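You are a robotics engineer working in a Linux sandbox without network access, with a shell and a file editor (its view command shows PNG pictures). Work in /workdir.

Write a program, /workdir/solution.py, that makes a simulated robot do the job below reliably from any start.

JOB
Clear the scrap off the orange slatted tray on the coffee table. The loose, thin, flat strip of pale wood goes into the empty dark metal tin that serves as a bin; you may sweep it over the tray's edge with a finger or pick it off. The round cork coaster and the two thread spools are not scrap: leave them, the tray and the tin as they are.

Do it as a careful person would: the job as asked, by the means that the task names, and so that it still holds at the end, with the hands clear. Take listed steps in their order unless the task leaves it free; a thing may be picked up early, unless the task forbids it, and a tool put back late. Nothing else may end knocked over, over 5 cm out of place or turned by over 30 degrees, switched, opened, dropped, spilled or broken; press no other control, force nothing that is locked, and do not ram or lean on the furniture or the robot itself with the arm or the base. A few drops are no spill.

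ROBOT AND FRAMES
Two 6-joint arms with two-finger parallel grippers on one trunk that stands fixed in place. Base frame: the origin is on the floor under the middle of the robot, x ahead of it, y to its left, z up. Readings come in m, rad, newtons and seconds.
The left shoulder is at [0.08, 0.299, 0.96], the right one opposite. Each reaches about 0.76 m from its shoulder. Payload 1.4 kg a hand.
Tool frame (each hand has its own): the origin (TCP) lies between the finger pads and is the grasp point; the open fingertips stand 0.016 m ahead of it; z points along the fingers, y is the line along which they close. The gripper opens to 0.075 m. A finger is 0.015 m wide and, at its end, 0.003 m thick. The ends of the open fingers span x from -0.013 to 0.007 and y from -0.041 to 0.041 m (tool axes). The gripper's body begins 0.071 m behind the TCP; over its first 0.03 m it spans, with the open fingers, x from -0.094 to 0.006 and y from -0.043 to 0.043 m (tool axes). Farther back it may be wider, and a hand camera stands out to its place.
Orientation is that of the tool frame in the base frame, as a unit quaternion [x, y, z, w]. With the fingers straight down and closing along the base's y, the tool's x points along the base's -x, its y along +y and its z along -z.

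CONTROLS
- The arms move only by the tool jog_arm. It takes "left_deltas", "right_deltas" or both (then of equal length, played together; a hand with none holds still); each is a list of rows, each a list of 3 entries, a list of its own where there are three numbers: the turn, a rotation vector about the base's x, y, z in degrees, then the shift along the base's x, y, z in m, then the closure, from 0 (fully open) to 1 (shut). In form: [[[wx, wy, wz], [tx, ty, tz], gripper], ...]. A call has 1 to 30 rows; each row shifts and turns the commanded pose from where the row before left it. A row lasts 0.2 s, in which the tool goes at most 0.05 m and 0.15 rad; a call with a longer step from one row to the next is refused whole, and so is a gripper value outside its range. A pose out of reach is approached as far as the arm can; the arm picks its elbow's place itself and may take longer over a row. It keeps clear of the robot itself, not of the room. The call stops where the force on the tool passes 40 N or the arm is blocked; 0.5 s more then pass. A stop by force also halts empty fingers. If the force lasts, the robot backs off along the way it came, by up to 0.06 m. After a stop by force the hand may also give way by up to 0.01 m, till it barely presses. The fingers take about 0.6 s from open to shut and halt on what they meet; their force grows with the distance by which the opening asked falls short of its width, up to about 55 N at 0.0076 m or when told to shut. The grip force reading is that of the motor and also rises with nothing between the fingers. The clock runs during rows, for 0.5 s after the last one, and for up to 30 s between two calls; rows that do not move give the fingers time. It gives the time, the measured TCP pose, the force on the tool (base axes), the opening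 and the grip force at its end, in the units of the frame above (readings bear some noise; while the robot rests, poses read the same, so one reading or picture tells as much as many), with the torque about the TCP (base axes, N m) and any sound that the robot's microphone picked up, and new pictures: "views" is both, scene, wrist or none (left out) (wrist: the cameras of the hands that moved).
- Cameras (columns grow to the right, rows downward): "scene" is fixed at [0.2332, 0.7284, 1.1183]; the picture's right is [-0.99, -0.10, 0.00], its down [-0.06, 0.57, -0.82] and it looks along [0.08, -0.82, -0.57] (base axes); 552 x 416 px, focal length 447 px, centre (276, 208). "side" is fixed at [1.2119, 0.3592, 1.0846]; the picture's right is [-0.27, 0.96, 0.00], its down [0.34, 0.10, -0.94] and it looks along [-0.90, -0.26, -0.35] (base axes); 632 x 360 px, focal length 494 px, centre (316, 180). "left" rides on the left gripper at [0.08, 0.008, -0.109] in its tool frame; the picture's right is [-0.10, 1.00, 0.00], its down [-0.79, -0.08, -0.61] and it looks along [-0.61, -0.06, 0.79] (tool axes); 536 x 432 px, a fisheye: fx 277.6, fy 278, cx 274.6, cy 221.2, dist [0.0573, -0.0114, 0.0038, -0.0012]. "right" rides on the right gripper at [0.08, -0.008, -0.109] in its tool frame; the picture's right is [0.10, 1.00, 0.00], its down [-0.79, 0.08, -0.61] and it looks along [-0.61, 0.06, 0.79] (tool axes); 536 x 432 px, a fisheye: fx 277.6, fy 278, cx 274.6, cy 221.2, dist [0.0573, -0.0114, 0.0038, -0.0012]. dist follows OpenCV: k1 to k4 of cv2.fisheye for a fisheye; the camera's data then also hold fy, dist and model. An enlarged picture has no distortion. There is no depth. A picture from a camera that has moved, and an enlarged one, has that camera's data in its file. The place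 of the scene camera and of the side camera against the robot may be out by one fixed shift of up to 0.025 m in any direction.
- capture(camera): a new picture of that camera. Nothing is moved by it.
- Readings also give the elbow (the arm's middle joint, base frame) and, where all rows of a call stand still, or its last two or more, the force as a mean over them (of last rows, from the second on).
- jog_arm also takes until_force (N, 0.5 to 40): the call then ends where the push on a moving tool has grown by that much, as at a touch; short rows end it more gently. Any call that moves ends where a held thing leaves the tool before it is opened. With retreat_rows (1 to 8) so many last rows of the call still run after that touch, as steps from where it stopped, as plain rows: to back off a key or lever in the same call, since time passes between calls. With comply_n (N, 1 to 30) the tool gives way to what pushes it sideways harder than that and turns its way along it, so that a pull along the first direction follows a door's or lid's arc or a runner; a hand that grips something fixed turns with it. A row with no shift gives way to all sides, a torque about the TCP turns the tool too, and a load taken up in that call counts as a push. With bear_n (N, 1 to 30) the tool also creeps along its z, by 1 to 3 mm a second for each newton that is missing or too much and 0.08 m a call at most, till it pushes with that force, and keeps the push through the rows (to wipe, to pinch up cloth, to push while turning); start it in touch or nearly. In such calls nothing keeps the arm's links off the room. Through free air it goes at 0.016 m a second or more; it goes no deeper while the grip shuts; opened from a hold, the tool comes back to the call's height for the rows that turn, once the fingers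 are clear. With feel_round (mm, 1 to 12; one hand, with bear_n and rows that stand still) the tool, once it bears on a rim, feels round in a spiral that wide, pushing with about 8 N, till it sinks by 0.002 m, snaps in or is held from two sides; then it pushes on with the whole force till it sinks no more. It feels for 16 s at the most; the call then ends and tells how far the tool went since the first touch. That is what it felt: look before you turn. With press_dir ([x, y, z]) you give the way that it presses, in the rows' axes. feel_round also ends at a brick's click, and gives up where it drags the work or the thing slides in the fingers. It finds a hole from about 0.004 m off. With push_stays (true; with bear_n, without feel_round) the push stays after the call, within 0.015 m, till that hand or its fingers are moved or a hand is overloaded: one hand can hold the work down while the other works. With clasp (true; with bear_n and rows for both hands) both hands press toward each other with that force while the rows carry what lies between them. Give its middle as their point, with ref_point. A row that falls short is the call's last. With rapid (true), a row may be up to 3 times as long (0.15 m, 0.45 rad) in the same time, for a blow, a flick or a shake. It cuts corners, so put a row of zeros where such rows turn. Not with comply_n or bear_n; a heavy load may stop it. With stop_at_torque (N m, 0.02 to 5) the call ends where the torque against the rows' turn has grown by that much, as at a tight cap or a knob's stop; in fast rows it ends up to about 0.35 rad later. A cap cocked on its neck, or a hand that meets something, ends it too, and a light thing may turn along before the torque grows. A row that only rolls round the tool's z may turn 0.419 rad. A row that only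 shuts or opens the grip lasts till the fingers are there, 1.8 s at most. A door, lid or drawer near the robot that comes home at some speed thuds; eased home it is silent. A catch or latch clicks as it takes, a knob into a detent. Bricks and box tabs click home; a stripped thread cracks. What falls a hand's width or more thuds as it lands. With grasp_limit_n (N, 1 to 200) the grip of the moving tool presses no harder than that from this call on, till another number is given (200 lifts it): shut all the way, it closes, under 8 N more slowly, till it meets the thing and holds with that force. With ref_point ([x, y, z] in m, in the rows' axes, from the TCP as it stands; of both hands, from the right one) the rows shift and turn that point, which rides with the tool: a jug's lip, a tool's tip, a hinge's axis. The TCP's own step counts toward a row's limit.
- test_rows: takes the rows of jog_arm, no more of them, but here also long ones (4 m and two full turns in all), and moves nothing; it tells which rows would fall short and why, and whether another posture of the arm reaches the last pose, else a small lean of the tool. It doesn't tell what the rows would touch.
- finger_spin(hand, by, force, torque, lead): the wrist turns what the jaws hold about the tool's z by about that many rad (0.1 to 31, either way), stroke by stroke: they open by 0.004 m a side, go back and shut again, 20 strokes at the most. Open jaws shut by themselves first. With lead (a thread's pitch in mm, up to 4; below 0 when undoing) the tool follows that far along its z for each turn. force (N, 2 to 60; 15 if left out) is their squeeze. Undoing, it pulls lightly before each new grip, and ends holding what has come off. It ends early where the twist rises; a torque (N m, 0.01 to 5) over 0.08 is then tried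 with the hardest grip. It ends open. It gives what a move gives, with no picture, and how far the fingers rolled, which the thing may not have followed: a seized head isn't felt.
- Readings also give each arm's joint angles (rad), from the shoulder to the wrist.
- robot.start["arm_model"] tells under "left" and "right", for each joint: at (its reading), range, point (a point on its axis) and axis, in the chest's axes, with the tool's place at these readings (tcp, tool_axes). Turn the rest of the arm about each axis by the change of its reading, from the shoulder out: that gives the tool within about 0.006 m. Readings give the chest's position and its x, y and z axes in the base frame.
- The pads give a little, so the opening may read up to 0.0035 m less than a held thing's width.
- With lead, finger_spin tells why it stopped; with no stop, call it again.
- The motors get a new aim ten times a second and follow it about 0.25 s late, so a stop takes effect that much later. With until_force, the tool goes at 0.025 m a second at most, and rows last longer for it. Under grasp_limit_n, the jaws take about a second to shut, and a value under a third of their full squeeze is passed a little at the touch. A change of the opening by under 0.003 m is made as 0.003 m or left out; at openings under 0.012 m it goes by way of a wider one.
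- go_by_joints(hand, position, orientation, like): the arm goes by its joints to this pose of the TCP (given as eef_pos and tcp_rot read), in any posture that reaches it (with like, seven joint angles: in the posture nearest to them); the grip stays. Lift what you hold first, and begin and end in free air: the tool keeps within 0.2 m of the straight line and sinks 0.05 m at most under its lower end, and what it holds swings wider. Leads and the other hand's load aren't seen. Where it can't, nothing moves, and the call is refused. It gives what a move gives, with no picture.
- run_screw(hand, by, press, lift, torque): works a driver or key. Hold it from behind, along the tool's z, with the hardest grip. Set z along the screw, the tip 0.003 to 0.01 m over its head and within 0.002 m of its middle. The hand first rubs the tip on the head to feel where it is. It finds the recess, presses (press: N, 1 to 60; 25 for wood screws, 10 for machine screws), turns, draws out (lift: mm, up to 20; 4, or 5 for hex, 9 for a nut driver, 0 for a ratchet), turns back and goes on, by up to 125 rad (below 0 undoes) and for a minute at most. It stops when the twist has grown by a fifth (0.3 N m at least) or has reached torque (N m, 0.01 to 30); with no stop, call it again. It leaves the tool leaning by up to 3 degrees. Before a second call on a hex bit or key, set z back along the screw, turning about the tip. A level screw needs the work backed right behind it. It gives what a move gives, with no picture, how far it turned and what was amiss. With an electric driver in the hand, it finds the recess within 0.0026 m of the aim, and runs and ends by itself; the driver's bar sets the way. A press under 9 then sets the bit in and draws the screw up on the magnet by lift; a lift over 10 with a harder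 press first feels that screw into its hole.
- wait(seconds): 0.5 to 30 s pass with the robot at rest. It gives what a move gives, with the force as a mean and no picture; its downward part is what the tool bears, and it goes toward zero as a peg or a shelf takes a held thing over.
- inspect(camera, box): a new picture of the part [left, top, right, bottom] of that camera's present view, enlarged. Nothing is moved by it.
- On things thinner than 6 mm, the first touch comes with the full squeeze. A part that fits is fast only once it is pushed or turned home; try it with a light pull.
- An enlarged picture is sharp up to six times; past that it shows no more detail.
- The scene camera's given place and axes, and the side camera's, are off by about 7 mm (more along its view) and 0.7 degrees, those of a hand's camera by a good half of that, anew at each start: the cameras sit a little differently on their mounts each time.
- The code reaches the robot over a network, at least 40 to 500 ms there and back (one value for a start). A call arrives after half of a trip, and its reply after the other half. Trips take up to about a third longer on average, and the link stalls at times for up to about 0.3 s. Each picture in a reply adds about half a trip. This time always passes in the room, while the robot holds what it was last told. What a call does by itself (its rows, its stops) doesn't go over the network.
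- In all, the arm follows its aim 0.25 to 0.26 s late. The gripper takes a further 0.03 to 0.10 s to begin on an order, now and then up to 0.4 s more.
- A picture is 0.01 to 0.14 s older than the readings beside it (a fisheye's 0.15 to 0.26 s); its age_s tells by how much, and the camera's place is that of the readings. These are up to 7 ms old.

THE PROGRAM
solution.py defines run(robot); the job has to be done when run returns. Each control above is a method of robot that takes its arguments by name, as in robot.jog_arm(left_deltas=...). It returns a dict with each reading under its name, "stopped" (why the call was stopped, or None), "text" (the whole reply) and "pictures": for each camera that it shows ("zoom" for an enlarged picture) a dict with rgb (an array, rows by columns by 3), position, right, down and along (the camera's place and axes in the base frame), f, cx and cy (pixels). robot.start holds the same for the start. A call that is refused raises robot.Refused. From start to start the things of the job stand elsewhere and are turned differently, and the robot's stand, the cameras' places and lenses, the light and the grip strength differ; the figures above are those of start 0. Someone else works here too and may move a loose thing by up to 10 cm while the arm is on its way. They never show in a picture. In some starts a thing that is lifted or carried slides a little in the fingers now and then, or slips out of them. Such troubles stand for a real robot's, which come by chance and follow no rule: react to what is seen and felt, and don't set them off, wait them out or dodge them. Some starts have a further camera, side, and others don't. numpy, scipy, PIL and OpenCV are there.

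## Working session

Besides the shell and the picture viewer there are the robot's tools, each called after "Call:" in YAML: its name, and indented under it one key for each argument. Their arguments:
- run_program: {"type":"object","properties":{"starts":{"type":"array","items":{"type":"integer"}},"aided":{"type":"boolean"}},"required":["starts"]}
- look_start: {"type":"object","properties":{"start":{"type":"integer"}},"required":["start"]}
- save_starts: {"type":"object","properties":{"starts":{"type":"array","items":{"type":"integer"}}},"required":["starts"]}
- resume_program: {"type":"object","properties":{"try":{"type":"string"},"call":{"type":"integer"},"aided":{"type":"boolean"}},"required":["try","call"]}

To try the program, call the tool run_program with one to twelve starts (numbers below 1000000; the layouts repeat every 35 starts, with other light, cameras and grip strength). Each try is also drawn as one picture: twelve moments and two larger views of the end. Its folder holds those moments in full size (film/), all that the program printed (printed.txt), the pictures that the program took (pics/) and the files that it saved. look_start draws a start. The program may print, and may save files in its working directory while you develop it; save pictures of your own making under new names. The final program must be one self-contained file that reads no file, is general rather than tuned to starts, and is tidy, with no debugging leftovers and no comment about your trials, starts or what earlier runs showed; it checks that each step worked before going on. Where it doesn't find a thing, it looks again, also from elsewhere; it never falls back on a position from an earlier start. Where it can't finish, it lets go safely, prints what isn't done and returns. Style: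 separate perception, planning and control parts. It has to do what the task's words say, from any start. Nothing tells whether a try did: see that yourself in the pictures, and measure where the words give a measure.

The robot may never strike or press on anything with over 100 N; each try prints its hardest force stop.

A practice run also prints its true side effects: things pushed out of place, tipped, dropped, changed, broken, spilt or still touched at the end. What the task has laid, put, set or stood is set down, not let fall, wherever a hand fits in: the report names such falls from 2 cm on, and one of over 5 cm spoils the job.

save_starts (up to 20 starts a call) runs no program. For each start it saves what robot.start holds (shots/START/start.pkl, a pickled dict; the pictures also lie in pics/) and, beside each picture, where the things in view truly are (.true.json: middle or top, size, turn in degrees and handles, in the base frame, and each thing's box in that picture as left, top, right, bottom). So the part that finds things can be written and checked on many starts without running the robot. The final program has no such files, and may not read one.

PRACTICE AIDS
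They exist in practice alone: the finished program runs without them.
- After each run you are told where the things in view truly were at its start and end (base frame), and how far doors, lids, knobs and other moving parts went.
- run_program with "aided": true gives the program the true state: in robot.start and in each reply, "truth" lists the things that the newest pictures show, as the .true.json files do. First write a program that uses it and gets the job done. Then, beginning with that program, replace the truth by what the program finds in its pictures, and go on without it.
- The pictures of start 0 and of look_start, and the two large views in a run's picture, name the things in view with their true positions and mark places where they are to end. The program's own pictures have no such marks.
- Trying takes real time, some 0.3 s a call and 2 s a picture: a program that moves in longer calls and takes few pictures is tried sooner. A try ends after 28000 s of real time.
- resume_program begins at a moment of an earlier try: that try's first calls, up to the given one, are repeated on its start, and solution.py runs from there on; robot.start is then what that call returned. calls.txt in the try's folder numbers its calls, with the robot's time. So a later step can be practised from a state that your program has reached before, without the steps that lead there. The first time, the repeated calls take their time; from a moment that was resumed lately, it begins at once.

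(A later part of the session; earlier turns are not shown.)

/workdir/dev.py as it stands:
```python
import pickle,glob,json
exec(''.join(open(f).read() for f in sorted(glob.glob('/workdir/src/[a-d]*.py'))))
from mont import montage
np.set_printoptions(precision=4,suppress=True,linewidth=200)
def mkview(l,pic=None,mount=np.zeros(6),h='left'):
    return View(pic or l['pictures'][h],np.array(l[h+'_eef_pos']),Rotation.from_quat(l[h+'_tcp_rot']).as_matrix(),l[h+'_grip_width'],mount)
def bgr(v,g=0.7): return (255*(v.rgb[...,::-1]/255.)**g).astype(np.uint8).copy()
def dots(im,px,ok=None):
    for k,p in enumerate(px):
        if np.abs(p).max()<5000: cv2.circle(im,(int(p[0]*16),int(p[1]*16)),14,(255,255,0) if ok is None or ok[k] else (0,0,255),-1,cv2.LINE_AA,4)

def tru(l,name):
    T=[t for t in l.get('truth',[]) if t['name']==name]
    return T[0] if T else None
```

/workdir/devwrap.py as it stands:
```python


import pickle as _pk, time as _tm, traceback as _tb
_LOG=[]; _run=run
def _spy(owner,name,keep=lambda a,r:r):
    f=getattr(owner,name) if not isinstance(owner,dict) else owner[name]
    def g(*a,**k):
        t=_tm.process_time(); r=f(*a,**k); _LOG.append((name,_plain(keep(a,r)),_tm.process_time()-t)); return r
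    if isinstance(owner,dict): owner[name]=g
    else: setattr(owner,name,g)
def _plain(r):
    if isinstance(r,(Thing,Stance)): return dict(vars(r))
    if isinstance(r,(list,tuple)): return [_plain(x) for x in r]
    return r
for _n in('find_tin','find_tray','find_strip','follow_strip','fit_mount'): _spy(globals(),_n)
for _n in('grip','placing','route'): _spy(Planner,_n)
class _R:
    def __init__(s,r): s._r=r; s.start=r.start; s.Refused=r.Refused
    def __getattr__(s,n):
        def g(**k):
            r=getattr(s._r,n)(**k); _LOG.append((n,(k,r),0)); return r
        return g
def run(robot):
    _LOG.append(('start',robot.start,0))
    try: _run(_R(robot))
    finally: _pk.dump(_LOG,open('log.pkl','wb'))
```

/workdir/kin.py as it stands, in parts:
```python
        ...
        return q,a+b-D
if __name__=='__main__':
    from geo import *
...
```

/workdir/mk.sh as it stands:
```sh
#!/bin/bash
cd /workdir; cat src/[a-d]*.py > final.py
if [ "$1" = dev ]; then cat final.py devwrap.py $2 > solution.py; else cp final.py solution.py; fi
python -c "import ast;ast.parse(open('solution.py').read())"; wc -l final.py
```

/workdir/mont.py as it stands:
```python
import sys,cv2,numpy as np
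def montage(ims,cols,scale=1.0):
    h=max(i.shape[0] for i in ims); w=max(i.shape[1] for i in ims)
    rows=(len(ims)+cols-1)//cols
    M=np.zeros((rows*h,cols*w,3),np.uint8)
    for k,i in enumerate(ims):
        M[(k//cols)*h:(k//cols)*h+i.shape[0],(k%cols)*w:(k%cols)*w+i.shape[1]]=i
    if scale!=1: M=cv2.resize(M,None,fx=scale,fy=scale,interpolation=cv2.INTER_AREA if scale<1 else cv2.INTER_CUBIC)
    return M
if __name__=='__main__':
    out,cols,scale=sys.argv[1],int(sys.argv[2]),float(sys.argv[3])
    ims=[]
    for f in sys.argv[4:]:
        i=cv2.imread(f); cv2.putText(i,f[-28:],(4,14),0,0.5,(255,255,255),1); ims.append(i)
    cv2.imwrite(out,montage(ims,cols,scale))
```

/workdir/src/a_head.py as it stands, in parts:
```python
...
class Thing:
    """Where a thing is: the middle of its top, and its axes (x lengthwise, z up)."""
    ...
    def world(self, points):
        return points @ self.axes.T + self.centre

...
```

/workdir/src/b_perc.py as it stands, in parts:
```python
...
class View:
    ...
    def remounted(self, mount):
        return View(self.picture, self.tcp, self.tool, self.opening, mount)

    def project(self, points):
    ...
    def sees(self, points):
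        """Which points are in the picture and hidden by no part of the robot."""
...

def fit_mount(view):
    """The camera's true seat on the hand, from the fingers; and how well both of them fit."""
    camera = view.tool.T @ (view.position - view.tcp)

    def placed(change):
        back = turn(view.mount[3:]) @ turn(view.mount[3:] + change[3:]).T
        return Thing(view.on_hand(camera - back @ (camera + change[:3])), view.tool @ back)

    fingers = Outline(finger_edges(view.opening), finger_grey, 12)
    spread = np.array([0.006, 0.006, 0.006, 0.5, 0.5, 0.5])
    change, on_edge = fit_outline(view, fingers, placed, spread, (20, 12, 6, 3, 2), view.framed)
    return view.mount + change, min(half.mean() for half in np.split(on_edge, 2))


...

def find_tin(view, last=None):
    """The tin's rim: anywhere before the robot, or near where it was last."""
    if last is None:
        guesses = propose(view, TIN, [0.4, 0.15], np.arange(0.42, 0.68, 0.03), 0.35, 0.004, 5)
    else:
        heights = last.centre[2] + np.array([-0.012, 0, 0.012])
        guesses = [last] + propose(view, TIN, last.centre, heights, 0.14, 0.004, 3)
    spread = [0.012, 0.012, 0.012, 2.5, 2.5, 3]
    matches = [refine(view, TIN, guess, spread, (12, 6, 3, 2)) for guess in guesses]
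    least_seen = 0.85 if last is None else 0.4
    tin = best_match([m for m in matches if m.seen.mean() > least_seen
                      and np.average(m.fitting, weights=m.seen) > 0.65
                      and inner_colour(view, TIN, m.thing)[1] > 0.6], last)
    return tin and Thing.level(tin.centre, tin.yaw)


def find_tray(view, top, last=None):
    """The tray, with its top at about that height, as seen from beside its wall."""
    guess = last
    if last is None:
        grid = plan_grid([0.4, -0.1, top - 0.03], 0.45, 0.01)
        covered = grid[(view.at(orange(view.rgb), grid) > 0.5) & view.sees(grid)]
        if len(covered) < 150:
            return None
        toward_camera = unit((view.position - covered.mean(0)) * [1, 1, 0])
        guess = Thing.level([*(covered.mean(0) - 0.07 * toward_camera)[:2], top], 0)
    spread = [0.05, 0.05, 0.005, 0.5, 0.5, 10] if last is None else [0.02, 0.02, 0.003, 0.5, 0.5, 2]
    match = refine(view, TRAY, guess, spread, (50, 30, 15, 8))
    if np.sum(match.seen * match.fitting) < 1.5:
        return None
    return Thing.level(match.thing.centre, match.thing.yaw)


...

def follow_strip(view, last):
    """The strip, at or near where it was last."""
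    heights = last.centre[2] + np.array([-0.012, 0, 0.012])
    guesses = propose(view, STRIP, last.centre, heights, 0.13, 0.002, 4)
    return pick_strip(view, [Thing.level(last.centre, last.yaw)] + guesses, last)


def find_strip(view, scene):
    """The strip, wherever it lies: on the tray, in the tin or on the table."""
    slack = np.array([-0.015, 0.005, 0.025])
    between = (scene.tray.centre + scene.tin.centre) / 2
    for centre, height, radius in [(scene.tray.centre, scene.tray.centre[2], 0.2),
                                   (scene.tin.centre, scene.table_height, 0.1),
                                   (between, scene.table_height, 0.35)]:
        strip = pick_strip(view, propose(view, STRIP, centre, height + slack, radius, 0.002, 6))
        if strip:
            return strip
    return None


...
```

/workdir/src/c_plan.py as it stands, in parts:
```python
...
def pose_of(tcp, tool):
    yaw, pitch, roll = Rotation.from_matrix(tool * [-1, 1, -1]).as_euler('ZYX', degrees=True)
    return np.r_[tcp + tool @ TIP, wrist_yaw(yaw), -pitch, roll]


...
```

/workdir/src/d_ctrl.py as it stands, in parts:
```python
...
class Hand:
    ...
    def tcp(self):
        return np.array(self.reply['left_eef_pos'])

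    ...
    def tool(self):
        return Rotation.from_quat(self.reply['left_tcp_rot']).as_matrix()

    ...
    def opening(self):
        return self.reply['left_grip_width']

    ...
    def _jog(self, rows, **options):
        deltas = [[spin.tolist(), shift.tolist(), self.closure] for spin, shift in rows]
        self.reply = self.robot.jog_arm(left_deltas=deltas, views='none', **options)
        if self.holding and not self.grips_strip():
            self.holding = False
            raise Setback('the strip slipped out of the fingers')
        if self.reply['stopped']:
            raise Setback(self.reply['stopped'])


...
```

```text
3 tray [ 0.35 -0.14] tin [0.221 0.095] 3.0 | grip 0.034 [-94.   1.] [0.038 0.035] | place [-0.047  0.001] [3. 1. 0.] sp 0.122 cl 0.014 hv 0.585 | route sp 0.035 cl 0.021 t 0.5 0.9 0.7
4 tray [ 0.4  -0.14] tin [0.349 0.155] -52.0 | grip 0.039 [-94.   9.] [0.038 0.034] | place [-0.05   0.001] [-53.   2.   0.] sp 0.123 cl 0.014 hv 0.589 | route sp 0.034 cl 0.038 t 0.5 0.9 0.7
5 tray [ 0.4  -0.14] tin [0.29  0.147] -112.0 | grip 0.039 [-94.   9.] [0.038 0.034] | place [-0.051  0.001] [-113.    3.    0.] sp 0.124 cl 0.014 hv 0.589 | route sp 0.034 cl 0.038 t 0.5 0.9 0.7
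6 tray [ 0.35 -0.14] tin [0.293 0.147] 150.0 | grip 0.034 [-94.   1.] [0.038 0.035] | place [ 0.052 -0.001] [-31.   2.   0.] sp 0.123 cl 0.014 hv 0.585 | route sp 0.035 cl 0.036 t 0.5 0.9 0.7
7 tray [ 0.35 -0.14] tin [0.306 0.105] 179.0 | grip 0.034 [-94.   1.] [0.038 0.035] | place [ 0.052 -0.001] [-2.  2.  0.] sp 0.123 cl 0.014 hv 0.585 | route sp 0.035 cl 0.036 t 0.5 0.9 0.7
8 tray [ 0.35 -0.14] tin [0.458 0.132] 8.0 | grip 0.034 [-94.   1.] [0.038 0.035] | place [-0.052  0.001] [7. 2. 1.] sp 0.060 cl 0.014 hv 0.585 | route sp 0.035 cl 0.036 t 0.5 0.9 0.7
9 tray [ 0.35 -0.14] tin [0.273 0.164] -31.0 | grip 0.034 [-94.   1.] [0.038 0.035] | place [-0.052  0.001] [-32.   2.   0.] sp 0.120 cl 0.014 hv 0.585 | route sp 0.035 cl 0.036 t 0.5 0.9 0.7
10 tray [ 0.45 -0.19] tin [0.533 0.067] -180.0 | grip 0.04 [-94.  31.] [0.033 0.031] | place [0.05  0.007] [ 7. 20. -6.] sp 0.048 cl 0.010 hv 0.597 | route sp 0.031 cl 0.038 t 0.5 0.9 0.7
11 tray [ 0.4  -0.09] tin [0.458 0.198] -112.0 | grip 0.034 [-94.   0.] [0.044 0.041] | place [-0.051  0.001] [-113.    2.    0.] sp 0.061 cl 0.014 hv 0.585 | route sp 0.041 cl 0.036 t 0.5 0.9 0.7
12 tray [ 0.4  -0.14] tin [0.327 0.146] -2.0 | grip 0.039 [-94.   9.] [0.038 0.034] | place [-0.05   0.001] [-3.  2.  0.] sp 0.123 cl 0.014 hv 0.589 | route sp 0.034 cl 0.038 t 0.4 0.9 0.7
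13 tray [ 0.45 -0.09] tin [0.424 0.196] 133.0 | grip 0.039 [-94.   9.] [0.037 0.034] | place [ 0.05  -0.001] [-48.   2.   0.] sp 0.109 cl 0.014 hv 0.590 | route sp 0.034 cl 0.038 t 0.5 0.9 0.6
14 tray [ 0.35 -0.14] tin [0.241 0.123] 10.0 | grip 0.034 [-94.   1.] [0.038 0.035] | place [-0.05   0.001] [9. 1. 0.] sp 0.121 cl 0.014 hv 0.585 | route sp 0.035 cl 0.036 t 0.4 0.8 0.6
15 tray [ 0.4  -0.14] tin [0.26 0.17] 174.0 | grip 0.039 [-94.   9.] [0.037 0.034] | place [ 0.046 -0.   ] [-7.  3.  0.] sp 0.119 cl 0.013 hv 0.587 | route sp 0.034 cl 0.038 t 0.4 0.9 0.7
16 tray [ 0.45 -0.19] tin [0.537 0.062] -19.0 | grip 0.04 [-94.  31.] [0.033 0.031] | place [-0.043  0.002] [-31.  18.   4.] sp 0.031 cl 0.011 hv 0.600 | route sp 0.031 cl 0.038 t 0.5 0.9 0.7
17 tray [ 0.45 -0.14] tin [0.488 0.193] 2.0 | grip 0.04 [-94.  20.] [0.036 0.033] | place [-0.048  0.002] [1. 6. 1.] sp 0.070 cl 0.013 hv 0.602 | route sp 0.033 cl 0.038 t 0.4 0.9 0.7
18 tray [ 0.4  -0.14] tin [0.369 0.131] -18.0 | grip 0.039 [-94.   9.] [0.038 0.034] | place [-0.05   0.001] [-19.   2.   0.] sp 0.119 cl 0.014 hv 0.589 | route sp 0.034 cl 0.038 t 0.5 0.9 0.7
19 tray [ 0.35 -0.14] tin [0.271 0.146] -155.0 | grip 0.034 [-94.   1.] [0.038 0.035] | place [ 0.052 -0.001] [24.  1.  0.] sp 0.122 cl 0.014 hv 0.585 | route sp 0.035 cl 0.036 t 0.5 0.9 0.7
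20 tray [ 0.35 -0.14] tin [0.379 0.144] 175.0 | grip 0.034 [-94.   1.] [0.038 0.035] | place [ 0.052 -0.001] [-6.  2.  0.] sp 0.118 cl 0.014 hv 0.585 | route sp 0.035 cl 0.036 t 0.5 0.9 0.7
21 tray [ 0.45 -0.14] tin [0.347 0.162] 42.0 | grip 0.04 [-94.  20.] [0.036 0.033] | place [-0.049  0.   ] [41.  7.  0.] sp 0.125 cl 0.013 hv 0.600 | route sp 0.033 cl 0.038 t 0.4 0.8 0.7
22 tray [ 0.4  -0.14] tin [0.333 0.15 ] -8.0 | grip 0.039 [-94.   9.] [0.038 0.034] | place [-0.05   0.001] [-9.  2.  0.] sp 0.123 cl 0.014 hv 0.589 | route sp 0.034 cl 0.038 t 0.4 0.9 0.7
23 tray [ 0.4  -0.14] tin [0.328 0.14 ] -31.0 | grip 0.039 [-94.   9.] [0.037 0.034] | place [-0.05   0.001] [-32.   2.   0.] sp 0.123 cl 0.014 hv 0.589 | route sp 0.034 cl 0.038 t 0.5 0.9 0.7
24 tray [ 0.4  -0.09] tin [0.374 0.193] 30.0 | grip 0.034 [-94.   0.] [0.044 0.041] | place [-0.05   0.001] [30.  1.  0.] sp 0.120 cl 0.014 hv 0.585 | route sp 0.041 cl 0.036 t 0.4 0.9 0.7
25 tray [ 0.45 -0.19] tin [0.409 0.114] 180.0 | grip 0.04 [-94.  31.] [0.033 0.031] | place [0.049 0.001] [-1. 10. -0.] sp 0.118 cl 0.012 hv 0.612 | route sp 0.031 cl 0.038 t 0.4 0.9 0.7
26 tray [ 0.4  -0.09] tin [0.406 0.15 ] -8.0 | grip 0.034 [-94.   0.] [0.044 0.041] | place [-0.05   0.001] [-8.  1.  0.] sp 0.107 cl 0.014 hv 0.585 | route sp 0.041 cl 0.036 t 0.4 0.9 0.6
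27 tray [ 0.4  -0.14] tin [0.45  0.153] -14.0 | grip 0.039 [-94.   9.] [0.038 0.034] | place [-0.05   0.001] [-15.   2.   0.] sp 0.077 cl 0.014 hv 0.589 | route sp 0.034 cl 0.038 t 0.5 0.9 0.7
28 tray [ 0.35 -0.14] tin [0.272 0.149] -123.0 | grip 0.034 [-94.   1.] [0.038 0.035] | place [-0.051  0.001] [-124.    2.    0.] sp 0.094 cl 0.013 hv 0.585 | route sp 0.035 cl 0.036 t 0.4 0.9 0.7
29 tray [ 0.4  -0.14] tin [0.517 0.132] -2.0 | grip 0.039 [-94.   9.] [0.037 0.034] | place [-0.053 -0.001] [ 1.  6. -1.] sp 0.032 cl 0.013 hv 0.585 | route sp 0.034 cl 0.038 t 0.4 0.9 0.7
30 tray [ 0.35 -0.14] tin [0.445 0.108] -5.0 | grip 0.034 [-94.   1.] [0.038 0.035] | place [-0.052  0.001] [-6.  2.  0.] sp 0.064 cl 0.014 hv 0.585 | route sp 0.035 cl 0.036 t 0.5 1.0 0.7
31 tray [ 0.4  -0.14] tin [0.329 0.151] 110.0 | grip 0.039 [-94.   9.] [0.038 0.034] | place [ 0.05  -0.001] [-71.   2.   0.] sp 0.123 cl 0.014 hv 0.589 | route sp 0.034 cl 0.038 t 0.4 0.9 0.7
32 tray [ 0.35 -0.14] tin [0.324 0.144] 168.0 | grip 0.034 [-94.   1.] [0.038 0.035] | place [ 0.052 -0.001] [-13.   2.   0.] sp 0.123 cl 0.014 hv 0.585 | route sp 0.035 cl 0.036 t 0.5 0.9 0.7Traceback (most recent call last):
  File "/workdir/t8.py", line 6, in <module>
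    tr=T['slatted sofa arm tray']; tn=T['loaf tin']
       ~^^^^^^^^^^^^^^^^^^^^^^^^^
KeyError: 'slatted sofa arm tray'
```

```bash
cd /workdir; ./mk.sh dev
```

```text
1002 final.py
```

Call:
run_program:
  starts: [0,2,3,16]
  aided: true

```text
start 0: the program ran to its end; ended at 84 s after 49 calls; force stops 0; side effects: none; picture: runs/006_start0/film.png
truly, at the start (base frame, m): plant label middle [0.388, -0.057, 0.675], turned 86.0 degrees; loaf tin middle [0.289, 0.2, 0.515], turned -70.0 degrees; thread spool middle [0.32, -0.11, 0.696], turned 90.0 degrees; thread spool middle [0.482, -0.1, 0.703], turned 90.0 degrees; cork coaster middle [0.445, -0.092, 0.677], turned 90.0 degrees; slatted sofa arm tray middle [0.4, -0.09, 0.577], turned -180.0 degrees
truly, at the end (base frame, m): plant label middle [0.286, 0.212, 0.485], turned 110.0 degrees; loaf tin middle [0.291, 0.203, 0.515], turned -70.0 degrees; thread spool middle [0.482, -0.1, 0.703], turned 90.0 degrees; cork coaster middle [0.445, -0.092, 0.677], turned 90.0 degrees; thread spool middle [0.32, -0.11, 0.696], turned 90.0 degrees; slatted sofa arm tray middle [0.4, -0.09, 0.577], turned -180.0 degrees
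Done: the strip lies in the tin.

start 2: the program ran to its end; ended at 244 s after 134 calls; force stops 0; side effects: plant tag is still touched; picture: runs/006_start2/film.png
truly, at the start (base frame, m): plant label middle [0.438, -0.157, 0.675], turned 86.0 degrees; loaf tin middle [0.494, 0.076, 0.515], turned -154.0 degrees; thread spool middle [0.37, -0.21, 0.696], turned 90.0 degrees; thread spool middle [0.532, -0.2, 0.703], turned 90.0 degrees; cork coaster middle [0.495, -0.192, 0.677], turned 90.0 degrees; slatted sofa arm tray middle [0.45, -0.19, 0.577], turned -180.0 degrees
truly, at the end (base frame, m): plant label middle [0.381, 0.139, 0.891], turned 88.0 degrees; loaf tin middle [0.494, 0.076, 0.515], turned -154.0 degrees; thread spool middle [0.37, -0.21, 0.696], turned 90.0 degrees; cork coaster middle [0.495, -0.193, 0.677], turned 90.0 degrees; thread spool middle [0.532, -0.2, 0.703], turned 90.0 degrees; slatted sofa arm tray middle [0.45, -0.19, 0.577], turned 180.0 degrees
Trying again: the tin has been moved
Trying again: the tin has been moved
Trying again: the tin has been moved
Trying again: the tin has been moved
Trying again: the tin has been moved
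Trying again: the tin has been moved
Not done: the strip is not known to lie in the tin; the strip could not be brought into the tin

start 3: the program ran to its end; ended at 187 s after 85 calls; force stops 0; side effects: plant tag is still touched; picture: runs/006_start3/film.png
truly, at the start (base frame, m): plant label middle [0.338, -0.107, 0.675], turned 86.0 degrees; loaf tin middle [0.221, 0.095, 0.515], turned 3.0 degrees; thread spool middle [0.432, -0.15, 0.703], turned 90.0 degrees; cork coaster middle [0.395, -0.142, 0.677], turned 90.0 degrees; thread spool middle [0.27, -0.16, 0.696], turned 90.0 degrees; slatted sofa arm tray middle [0.35, -0.14, 0.577], turned -180.0 degrees; coffee table middle [0.35, -0.055, 0.242], turned 87.0 degrees
truly, at the end (base frame, m): plant label middle [0.379, 0.135, 0.901], turned 90.0 degrees; loaf tin middle [0.221, 0.095, 0.515], turned 3.0 degrees; thread spool middle [0.27, -0.16, 0.696], turned 90.0 degrees; thread spool middle [0.432, -0.15, 0.703], turned 90.0 degrees; cork coaster middle [0.395, -0.143, 0.677], turned 90.0 degrees; slatted sofa arm tray middle [0.35, -0.14, 0.577], turned -180.0 degrees
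Trying again: the tin has been moved
Trying again: the hand met something on its way into the tin
Trying again: the tin has been moved
Trying again: the tin has been moved
Trying again: the tin has been moved
Trying again: the tin has been moved
Not done: the strip is not known to lie in the tin; the strip could not be brought into the tin

start 16: the program ran to its end; ended at 235 s after 132 calls; force stops 0; side effects: plant tag is still touched; picture: runs/006_start16/film.png
truly, at the start (base frame, m): plant label middle [0.438, -0.157, 0.675], turned 86.0 degrees; loaf tin middle [0.537, 0.062, 0.515], turned -19.0 degrees; thread spool middle [0.37, -0.21, 0.696], turned 90.0 degrees; cork coaster middle [0.495, -0.192, 0.677], turned 90.0 degrees; thread spool middle [0.532, -0.2, 0.703], turned 90.0 degrees; slatted sofa arm tray middle [0.45, -0.19, 0.577], turned -180.0 degrees
truly, at the end (base frame, m): plant label middle [0.387, 0.134, 0.891], turned 87.0 degrees; loaf tin middle [0.537, 0.062, 0.515], turned -19.0 degrees; thread spool middle [0.37, -0.21, 0.696], turned 90.0 degrees; cork coaster middle [0.495, -0.193, 0.677], turned 90.0 degrees; thread spool middle [0.532, -0.2, 0.703], turned 90.0 degrees; slatted sofa arm tray middle [0.45, -0.19, 0.577], turned -180.0 degrees
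Trying again: the fingers met something on their way down
Trying again: the tin has been moved
Trying again: the tin has been moved
Trying again: the tin has been moved
Trying again: the tin has been moved
Trying again: the tin has been moved
Not done: the strip is not known to lie in the tin; the strip could not be brought into the tin
```

```bash
cd /workdir; wc -l src/*; cat > lv.py <<'E'
from dev import *
import sys
np.set_printoptions(precision=3)
def load(d): return pickle.load(open(f'/workdir/runs/{d}/log.pkl','rb'))
def walk(d):
    "yields (index,name,data,view)"
    last=None; mount=np.zeros(6); q=0; v=None
    for i,(n,x,t) in enumerate(load(d)):
        if n=='start': last=x
        if n=='jog_arm': last=x[1]
        if n=='capture': v=mkview(last,x[1]['pictures']['left'],mount); v.truth=x[1].get('truth',[])
        if n=='fit_mount' and x[1]>max(.3,q):
            mount,q=x; tr=v.truth; v=v.remounted(mount); v.truth=tr
        yield i,n,x,v
def fm(p): return '[%.3f %.3f %.3f | %.0f %.0f %.0f]'%tuple(p)
if __name__=='__main__':
    d=sys.argv[1]; a,b=(int(sys.argv[2]),int(sys.argv[3])) if len(sys.argv)>2 else (0,999)
    ims=[]
    for i,n,x,v in walk(d):
        if not a<=i<b: continue
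        if n=='jog_arm':
            k,r=x; rows=k.get('left_deltas',[[[0]*3,[0]*3,0]])
            print(i,'jog',len(rows),(np.sum([w[1] for w in rows],0)*1e3).round(1),'->',fm(pose_of(np.array(r['left_eef_pos']),Rotation.from_quat(r['left_tcp_rot']).as_matrix())),'w',r['left_grip_width'],'F',r.get('left_mean force',r['left_wrist_force']),r['stopped'] or '')
        elif n=='capture': ims.append(bgr(v)); cv2.putText(ims[-1],str(i),(230,420),0,1,(255,255,255),2)
        elif n in('find_tin','find_tray','find_strip','follow_strip'):
            if x is None: print(i,'   ',n,None); continue
            th=Thing(**x); print(i,'   ',n,th.centre,round(th.yaw,1))
            O={'find_tin':TIN,'find_tray':TRAY}.get(n,STRIP); P=th.world(O.points)
            if ims: dots(ims[-1],v.project(P)[v.sees(P)])
        elif n=='fit_mount': print(i,'    mount',(x[0]*[1e3,1e3,1e3,1,1,1]).round(1),round(x[1],2))
        elif n in('grip','placing'): print(i,'   ',n,x)
        elif n=='route': print(i,'    route',x and ' '.join(fm(p) for p in x))
    if ims: cv2.imwrite('v/a.png',montage(ims[:20],5 if len(ims)>12 else 4,0.72 if len(ims)>12 else .9))
E
python lv.py 006_start2 0 90
```

```text
  123 src/a_head.py
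  336 src/b_perc.py
  271 src/c_plan.py
  272 src/d_ctrl.py
 1002 total
1 jog 1 [0. 0. 0.] -> [0.382 0.103 0.858 | -0 0 0] w 0.075 F [-0.3, -0.6, 0.1] 
2     route [0.381 0.129 0.872 | -30 0 0] [0.381 0.154 0.886 | -60 0 0] [0.380 0.180 0.900 | -90 0 0]
3 jog 23 [-2.1 77.1 42.1] -> [0.380 0.178 0.897 | -90 -0 -0] w 0.075 F [4.66, -3.63, 0.33] 
5     find_tin [0.495 0.076 0.555] 29.6
6     find_tray [ 0.47  -0.192  0.681] 2.2
7     find_strip [ 0.453 -0.145  0.698] 88.9
8 jog 3 [0. 0. 0.] -> [0.379 0.179 0.897 | -90 -0 -0] w 0.0381 F [2.7, -2.22, 0.09] 
9     grip {'place': array([0.04, 0.  , 0.  ]), 'angles': array([180.   ,  31.207,   0.   ])}
10     route [0.404 0.084 0.859 | -90 10 -0] [0.429 -0.010 0.821 | -91 21 -0] [0.454 -0.105 0.782 | -91 31 0]
11 jog 14 [  74.7 -275.1 -117.2] -> [0.457 -0.100 0.791 | -91 32 1] w 0.0381 F [-7.26, 6.44, 0.29] 
12 jog 3 [-3.2 -4.4 -8.5] -> [0.453 -0.103 0.781 | -91 31 -0] w 0.0381 F [-5.64, 5.37, 0.82] 
14     mount [-0.7  0.4 -0.1 -0.1 -0.1  0.1] 0.08
15     follow_strip [ 0.433 -0.167  0.693] 88.5
16     grip {'place': array([0.04, 0.  , 0.  ]), 'angles': array([180.   ,  30.714,   0.   ])}
17     route [0.447 -0.111 0.779 | -91 31 -0] [0.440 -0.119 0.777 | -91 31 -0] [0.434 -0.127 0.775 | -92 31 0]
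18 jog 5 [-18.8 -23.5  -6.4] -> [0.433 -0.129 0.776 | -91 31 -1] w 0.0381 F [-4.41, 4.86, 1.42] 
19 jog 6 [  1.2   2.1 -36.3] -> [0.435 -0.130 0.741 | -92 31 0] w 0.0381 F [-1.47, 1.86, 1.93] 
21     mount [ 2.3  1.1  2.6 -0.2  0.   0.2] 0.28
22     follow_strip [ 0.432 -0.165  0.692] 88.1
23 jog 5 [ -2.    5.1 -26.4] -> [0.433 -0.127 0.717 | -92 31 0] w 0.0381 F [0.63, -0.62, 1.99] 
25     mount [ 1.9  1.6  2.8 -0.1  0.1  0.3] 0.56
26     follow_strip [ 0.434 -0.164  0.687] 88.0
27 jog 4 [  2.7   3.  -16.6] -> [0.433 -0.122 0.695 | -92 30 -0] w 0.0381 F [-5.86, 4.75, 2.1] 
29     mount [ 2.   1.1  3.4 -0.2  0.   0. ] 0.62
30     follow_strip [ 0.436 -0.163  0.685] 88.4
31 jog 3 [ 4.9 -1.4  3.4] -> [0.438 -0.122 0.697 | -92 31 -0] w 0.0381 F [-3.54, 2.34, 1.09] 
33     mount [ 2.6  1.3  2.4 -0.   0.   0. ] 0.7
34     follow_strip [ 0.437 -0.158  0.687] 88.4
35 jog 1 [ 0.  0. -3.] -> [0.438 -0.122 0.696 | -92 31 -0] w 0.0381 F [-4.5, 2.8, 2.3] 
36 jog 1 [ 0.  0. -3.] -> [0.437 -0.122 0.693 | -92 31 -0] w 0.0381 F [-1.5, 1.2, 1.4] 
37 jog 1 [ 0.  0. -3.] -> [0.438 -0.122 0.690 | -92 31 -0] w 0.0381 F [-0.2, -0.4, 0.5] 
38 jog 1 [ 0.  0. -3.] -> [0.437 -0.122 0.686 | -92 31 -0] w 0.0381 F [-4.1, 2.3, 1.7] 
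39 jog 1 [ 0.  0. -3.] -> [0.438 -0.123 0.684 | -92 31 0] w 0.0381 F [-8.9, 6.8, 3.1] 
40 jog 1 [ 0.  0. -3.] -> [0.439 -0.123 0.683 | -92 31 0] w 0.0381 F [-3.0, 3.4, 1.8] 
41 jog 1 [ 0.  0. -3.] -> [0.438 -0.122 0.678 | -92 31 -0] w 0.0381 F [-4.1, 2.5, 1.8] 
42 jog 1 [ 0.  0. -3.] -> [0.437 -0.121 0.675 | -92 30 -0] w 0.0381 F [-4.7, 2.4, 1.8] 
43 jog 1 [ 0.  0. -3.] -> [0.437 -0.122 0.674 | -92 30 -0] w 0.0379 F [-7.4, 5.5, 4.2] 
44 jog 1 [ 0.  0. -3.] -> [0.437 -0.122 0.674 | -92 30 -0] w 0.0379 F [-4.2, 3.2, 3.8] 
45 jog 4 [0. 0. 0.] -> [0.441 -0.125 0.675 | -92 31 1] w 0.0173 F [-4.37, 4.04, 3.75] 
46 jog 8 [ 0.  0. 30.] -> [0.436 -0.119 0.684 | -91 30 -1] w 0.0173 F [3.56, -3.24, -3.43] 
47 jog 8 [ 1.   1.  86.7] -> [0.436 -0.118 0.768 | -92 30 -0] w 0.0173 F [-0.06, 0.23, -2.57] 
48     placing {'place': array([-0.053, -0.003, -0.066]), 'angles': array([ 8.077, 13.382, -2.631])}
49     route [0.438 -0.057 0.767 | -54 32 1] [0.447 -0.002 0.686 | -5 26 -1] [0.450 0.047 0.603 | 38 13 -3]
50 jog 30 [   8.5  143.  -142.7] -> [0.455 0.032 0.640 | 26 18 -2] w 0.0173 F [-4.2, 3.8, 3.5] 
51 jog 5 [  1.7  12.2 -20.4] -> [0.456 0.044 0.620 | 37 15 -2] w 0.0173 F [-4.96, 2.87, 2.89] 
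52 jog 4 [ -5.    3.6 -16.6] -> [0.452 0.044 0.606 | 38 13 -3] w 0.0173 F [-1.85, 0.42, 2.34] 
54     find_tin [0.492 0.07  0.549] 28.9
55     find_tray [ 0.472 -0.198  0.68 ] 2.9
56 jog 3 [-5.  -2.4 -8.8] -> [0.448 0.044 0.597 | 38 13 -3] w 0.0173 F [-0.77, 0.29, 2.05] 
57 jog 5 [ -0.7  -2.2 -22. ] -> [0.443 0.044 0.574 | 37 13 -2] w 0.0173 F [-3.79, 3.25, 3.34] 
59     find_tin [0.49  0.071 0.541] 28.6
60     find_tray [ 0.474 -0.2    0.68 ] 2.4
61 jog 5 [  1.2  -0.4 -22. ] -> [0.445 0.042 0.551 | 37 13 -3] w 0.0173 F [-4.77, 3.41, 4.4] 
63     find_tin [0.486 0.072 0.542] 28.8
64     find_tray [ 0.471 -0.199  0.679] 2.3
65 jog 5 [ -4.7   1.9 -22. ] -> [0.440 0.044 0.529 | 37 13 -2] w 0.0173 F [-3.72, 3.27, 3.99] 
67     find_tin [0.482 0.07  0.544] 28.9
68     find_tray [ 0.473 -0.199  0.679] 2.4
69 jog 5 [ -3.6  -2.7 -22. ] -> [0.438 0.042 0.508 | 37 13 -3] w 0.0173 F [-2.16, 2.1, 3.17] 
71     find_tin None
72 jog 8 [ 0.   0.  80.6] -> [0.434 0.045 0.577 | 36 13 -2] w 0.0173 F [4.06, -2.59, -4.55] 
73 jog 3 [ 4.3 -3.6 12.2] -> [0.438 0.042 0.590 | 36 13 -3] w 0.0173 F [3.17, -1.7, -4.16] 
74     route [0.419 0.088 0.693 | -6 9 -2] [0.399 0.134 0.797 | -48 4 -1] [0.380 0.180 0.900 | -90 0 0]
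75 jog 30 [-54.9 139.9 310.9] -> [0.381 0.176 0.903 | -89 0 -1] w 0.0173 F [3.4, -4.1, -0.9] 
76 jog 2 [0. 0. 0.] -> [0.381 0.176 0.903 | -89 0 -1] w 0.0173 F [1.1, -0.99, -1.15] 
78     find_tin [0.496 0.079 0.552] 29.1
79     placing {'place': array([-0.053, -0.003, -0.066]), 'angles': array([ 8.077, 13.382, -2.631])}
80     route [0.404 0.134 0.802 | -47 5 -1] [0.428 0.092 0.701 | -5 9 -2] [0.451 0.050 0.601 | 37 13 -3]
81 jog 30 [  66.7 -127.7 -302.5] -> [0.455 0.050 0.609 | 37 14 -3] w 0.0173 F [0.1, 2.3, 0.2] 
82 jog 2 [0. 0. 0.] -> [0.455 0.050 0.609 | 37 14 -3] w 0.0173 F [-1.92, 1.71, 1.34] 
84     find_tin [0.492 0.069 0.549] 28.7
85     find_tray [ 0.474 -0.2    0.679] 2.3
86 jog 4 [ -8.6  -9.2 -10.7] -> [0.445 0.041 0.598 | 37 13 -2] w 0.0173 F [-4.55, 4.17, 3.38] 
87 jog 5 [  1.5  -0.8 -22. ] -> [0.445 0.041 0.576 | 37 13 -2] w 0.0173 F [-3.55, 2.79, 3.87] 
89     find_tin [0.489 0.073 0.541] 28.9
```

View /workdir/v/a.png

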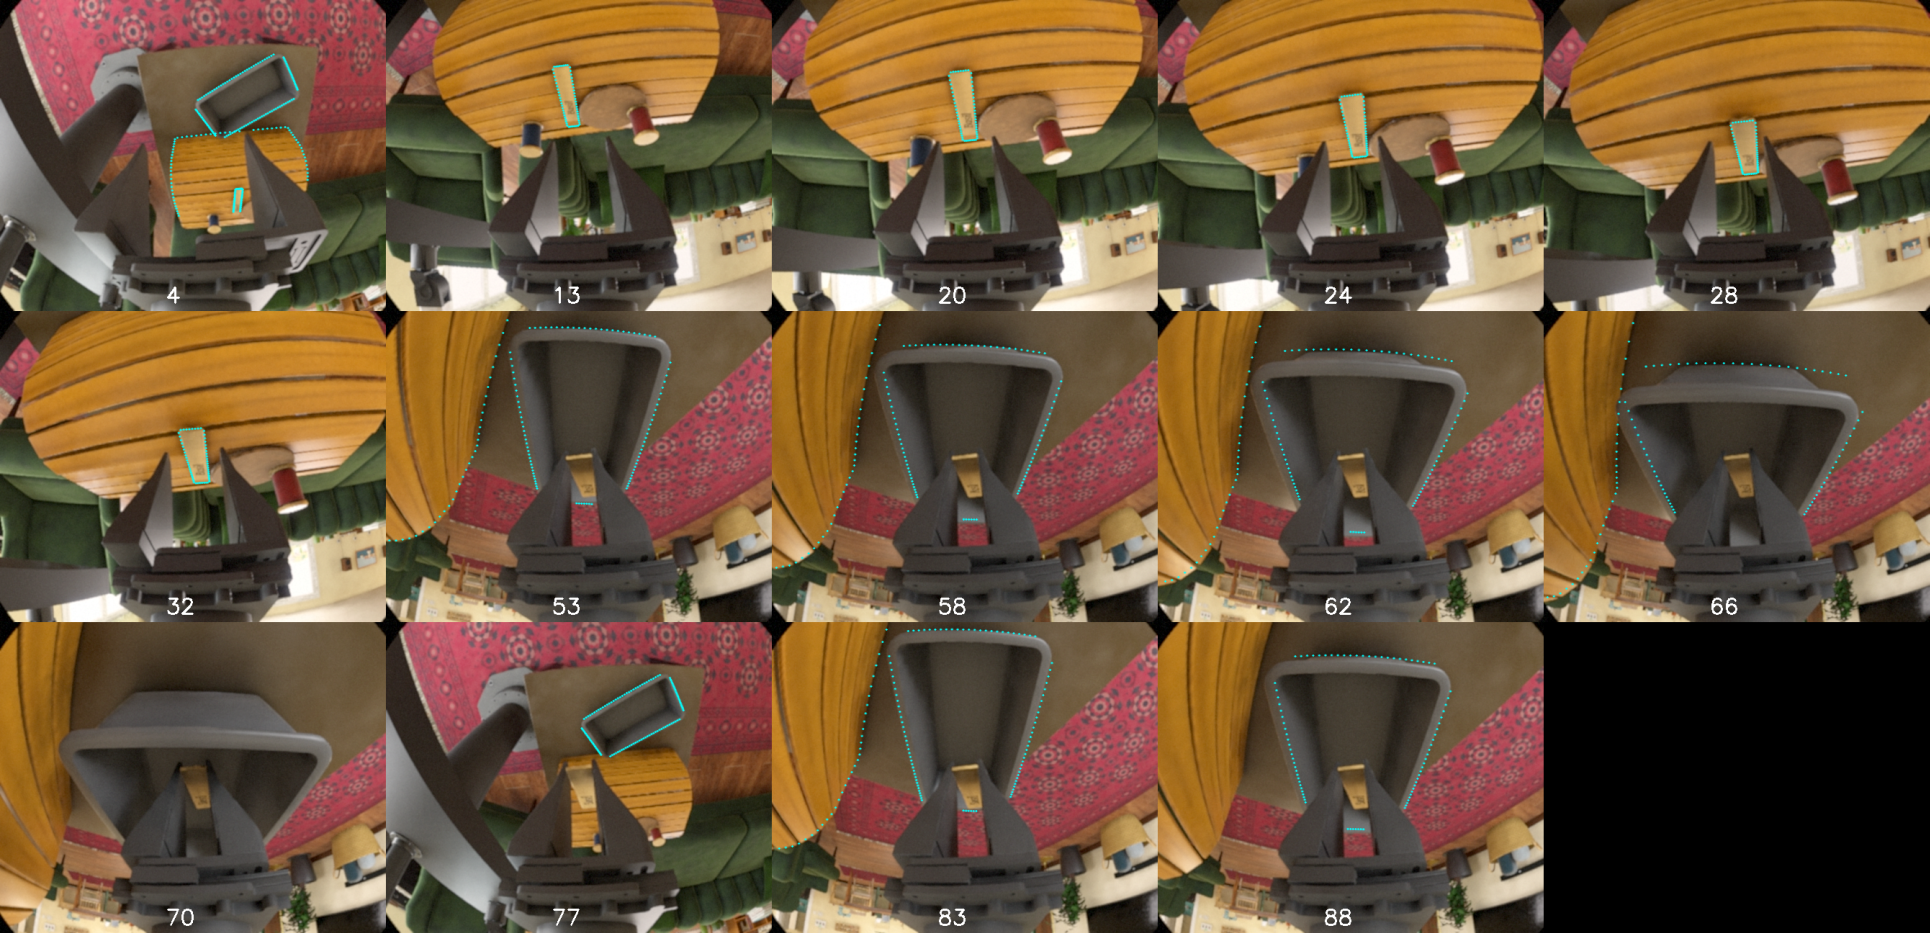

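```bash
cd /workdir; python lv.py 006_start3 0 92 | cut -c1-200
```

```text
1 jog 1 [0. 0. 0.] -> [0.433 0.189 0.818 | -0 -0 0] w 0.075 F [0.0, 0.8, 0.1] 
2     route [0.415 0.186 0.845 | -30 -0 0] [0.398 0.183 0.873 | -60 -0 0] [0.380 0.180 0.900 | -90 0 0]
3 jog 23 [-52.6  -8.5  81.8] -> [0.381 0.180 0.896 | -90 -0 -0] w 0.075 F [5.91, -2.26, 0.28] 
5     find_tin [0.215 0.106 0.56 ] 3.1
6     find_tray [ 0.345 -0.131  0.686] 4.3
7     find_strip [ 0.336 -0.097  0.686] 85.2
8 jog 3 [0. 0. 0.] -> [0.380 0.180 0.896 | -90 -0 -0] w 0.038 F [4.57, -1.72, 0.3] 
9     grip {'place': array([0.034, 0.   , 0.   ]), 'angles': array([180.,   0.,   0.])}
10     route [0.368 0.110 0.860 | -91 1 1] [0.353 0.035 0.818 | -94 2 0] [0.339 -0.063 0.769 | -95 0 0]
11 jog 12 [ -41.6 -242.8 -126.9] -> [0.339 -0.063 0.777 | -96 1 1] w 0.038 F [-5.23, 7.91, 0.45] 
13     mount [-5.7 -5.7  8.9 -0.3 -0.2  0.1] 0.76
14     follow_strip [ 0.336 -0.103  0.679] 85.4
15     grip {'place': array([0.038, 0.   , 0.   ]), 'angles': array([180.   ,   2.193,   0.   ])}
16 jog 3 [  0.4  -2.5 -10.5] -> [0.340 -0.067 0.769 | -95 2 0] w 0.038 F [1.42, -2.45, 1.15] 
17 jog 6 [ -0.8   1.5 -37.4] -> [0.339 -0.068 0.732 | -94 2 0] w 0.038 F [-0.84, 0.68, 1.81] 
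19     mount [-5.7 -5.8  8.3 -0.5 -0.2  0.1] 0.86
20     follow_strip [ 0.338 -0.104  0.677] 85.7
21 jog 5 [  2.    2.5 -27.3] -> [0.340 -0.063 0.703 | -94 2 -1] w 0.038 F [-3.72, 4.22, 2.3] 
23     mount [-5.5 -5.9  6.5 -0.5 -0.1  0.1] 0.88
24     follow_strip [ 0.339 -0.104  0.678] 85.6
25 jog 3 [ 1.6 -2.5 -8.8] -> [0.342 -0.066 0.695 | -94 2 -0] w 0.038 F [-4.35, 5.61, 2.28] 
27     mount [-4.7 -5.6  6.4 -0.4 -0.2  0.1] 0.88
28     follow_strip [ 0.339 -0.104  0.678] 85.7
29 jog 1 [ 0.  0. -3.] -> [0.342 -0.066 0.692 | -94 2 -0] w 0.038 F [-1.3, 2.7, 1.7] 
30 jog 1 [ 0.  0. -3.] -> [0.343 -0.067 0.690 | -94 2 0] w 0.038 F [-1.5, 1.9, 0.9] 
31 jog 1 [ 0.  0. -3.] -> [0.342 -0.065 0.686 | -94 2 -0] w 0.038 F [-5.2, 7.7, 3.4] 
32 jog 1 [ 0.  0. -3.] -> [0.341 -0.065 0.683 | -94 2 -0] w 0.038 F [-4.5, 4.6, 3.5] 
33 jog 1 [ 0.  0. -3.] -> [0.342 -0.066 0.681 | -94 2 -0] w 0.038 F [-4.7, 6.6, 2.7] 
34 jog 1 [ 0.  0. -3.] -> [0.342 -0.066 0.677 | -94 2 -0] w 0.038 F [-6.0, 7.8, 3.8] 
35 jog 1 [ 0.  0. -3.] -> [0.341 -0.066 0.675 | -94 2 -0] w 0.038 F [-6.7, 8.7, 4.2] 
36 jog 1 [ 0.  0. -3.] -> [0.341 -0.067 0.672 | -94 2 0] w 0.038 F [-4.4, 7.3, 4.1] 
37 jog 1 [ 0.  0. -3.] -> [0.342 -0.066 0.673 | -94 2 0] w 0.038 F [-1.9, 1.7, 3.9] 
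38 jog 1 [ 0.  0. -3.] -> [0.342 -0.066 0.672 | -94 2 0] w 0.038 F [-4.8, 6.3, 5.0] 
39 jog 4 [0. 0. 0.] -> [0.340 -0.066 0.672 | -94 2 -1] w 0.0175 F [-2.02, 2.32, 4.25] 
40 jog 8 [ 0.  0. 30.] -> [0.339 -0.063 0.683 | -94 2 -1] w 0.0175 F [2.46, -3.72, -2.96] 
41 jog 8 [ 3.1 -3.4 82.3] -> [0.343 -0.065 0.763 | -94 2 -0] w 0.0175 F [-0.65, 0.34, -2.63] 
42     placing {'place': array([-0.04 , -0.   , -0.066]), 'angles': array([ 0.58 ,  1.686, -0.142])}
43     route [0.334 0.004 0.792 | -76 14 3] [0.299 0.108 0.606 | -20 8 1] [0.175 0.104 0.595 | 4 2 -0]
44 jog 29 [-168.4  167.5 -168.2] -> [0.181 0.098 0.606 | 3 3 1] w 0.0175 F [1.55, 0.15, 1.72] 
45 jog 3 [ -5.6   5.4 -10.8] -> [0.175 0.101 0.597 | 4 2 -0] w 0.0175 F [0.45, -1.33, 3.02] 
47     find_tin [0.212 0.098 0.545] 3.3
48     find_tray None
49     placing {'place': array([-0.04 ,  0.001, -0.066]), 'angles': array([-0.809,  0.632,  0.509])}
50     route [0.182 0.100 0.594 | 4 -2 0] [0.196 0.098 0.588 | 4 -2 2] [0.171 0.097 0.580 | 3 1 1]
51 jog 6 [ -3.7  -4.6 -17.4] -> [0.169 0.098 0.578 | 2 0 1] w 0.0175 F [0.78, 0.15, 2.46] 
53     find_tin None
54 jog 3 [ 0.   0.  11.2] -> [0.165 0.105 0.585 | 2 -1 1] w 0.0175 F [0.75, -0.32, -4.41] 
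55     route [0.269 0.111 0.597 | -16 -2 -4] [0.354 0.145 0.757 | -58 -2 1] [0.380 0.180 0.900 | -90 0 0]
56 jog 26 [215.1  75.8 315.5] -> [0.380 0.176 0.897 | -90 -0 -1] w 0.0175 F [-0.34, -0.74, -2.19] 
58     find_tin [0.214 0.1   0.554] 3.6
59     placing {'place': array([-0.039,  0.   , -0.066]), 'angles': array([ 0.207,  1.38 , -0.039])}
60     route [0.357 0.135 0.748 | -60 1 -3] [0.322 0.127 0.607 | -23 1 5] [0.175 0.098 0.589 | 4 1 -0]
61 jog 28 [-206.5  -78.3 -308.1] -> [0.175 0.101 0.593 | 4 2 1] w 0.0175 F [1.08, -0.32, -3.62] 
63     find_tin [0.218 0.101 0.535] 3.3
64     find_tray None
65     placing {'place': array([-0.044,  0.001, -0.066]), 'angles': array([-0.571,  0.736,  0.545])}
66     route [0.182 0.097 0.593 | 3 -2 -0] [0.194 0.096 0.581 | -1 -5 1] [0.174 0.100 0.570 | 3 1 1]
67 jog 8 [ -0.2  -1.7 -23.5] -> [0.179 0.093 0.574 | 3 1 -0] w 0.0175 F [1.02, 0.13, 2.21] 
69     find_tin [0.218 0.101 0.536] 3.1
70     find_tray None
71 jog 3 [-4.7  6.  -2.7] -> [0.175 0.098 0.572 | 3 1 0] w 0.0175 F [1.26, 0.4, 2.39] 
72 jog 5 [ -0.7   2.  -22. ] -> [0.171 0.103 0.549 | 3 0 1] w 0.0175 F [-0.43, 0.44, 3.25] 
74     find_tin None
75 jog 5 [ 0.  0. 32.] -> [0.169 0.105 0.578 | 3 0 1] w 0.0175 F [0.95, -0.34, -4.1] 
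76     route [0.261 0.119 0.593 | -18 -4 -8] [0.344 0.148 0.753 | -56 -10 3] [0.380 0.180 0.900 | -90 0 0]
77 jog 30 [210.8  75.6 322.5] -> [0.379 0.179 0.897 | -90 -0 -0] w 0.0175 F [3.3, -1.6, -1.0] 
78 jog 1 [0. 0. 0.] -> [0.379 0.179 0.897 | -90 -0 -0] w 0.0175 F [2.03, -1.74, -0.67] 
80     find_tin [0.213 0.1   0.55 ] 3.3
81     placing {'place': array([-0.04 ,  0.001, -0.066]), 'angles': array([-0.734,  2.126,  0.179])}
82     route [0.370 0.161 0.759 | -55 -0 4] [0.342 0.126 0.605 | -27 -1 5] [0.173 0.098 0.585 | 3 2 0]
83 jog 28 [-206.8  -81.2 -311.8] -> [0.178 0.097 0.588 | 2 3 1] w 0.0175 F [1.03, -0.17, -0.03] 
85     find_tin [0.212 0.097 0.545] 3.2
86     find_tray None
87 jog 3 [-5.8 -1.8 -8.6] -> [0.178 0.097 0.588 | 2 3 1] w 0.0175 F [1.8, -0.6, 1.1] 
88 jog 3 [-5.4 -2.  -8.5] -> [0.178 0.097 0.588 | 2 3 1] w 0.0175 F [1.3, -1.1, 0.7] 
89 jog 3 [-5.4 -2.  -8.5] -> [0.178 0.097 0.588 | 2 3 1] w 0.0175 F [1.2, -0.2, 0.8] 
90 jog 5 [ -5.4  -2.  -22. ] -> [0.177 0.098 0.587 | 2 3 1] w 0.0175 F [-0.1, 0.6, 2.6] 
91     placing {'place': array([-0.038, -0.   , -0.066]), 'angles': array([ 0.486,  1.606, -0.176])}
```

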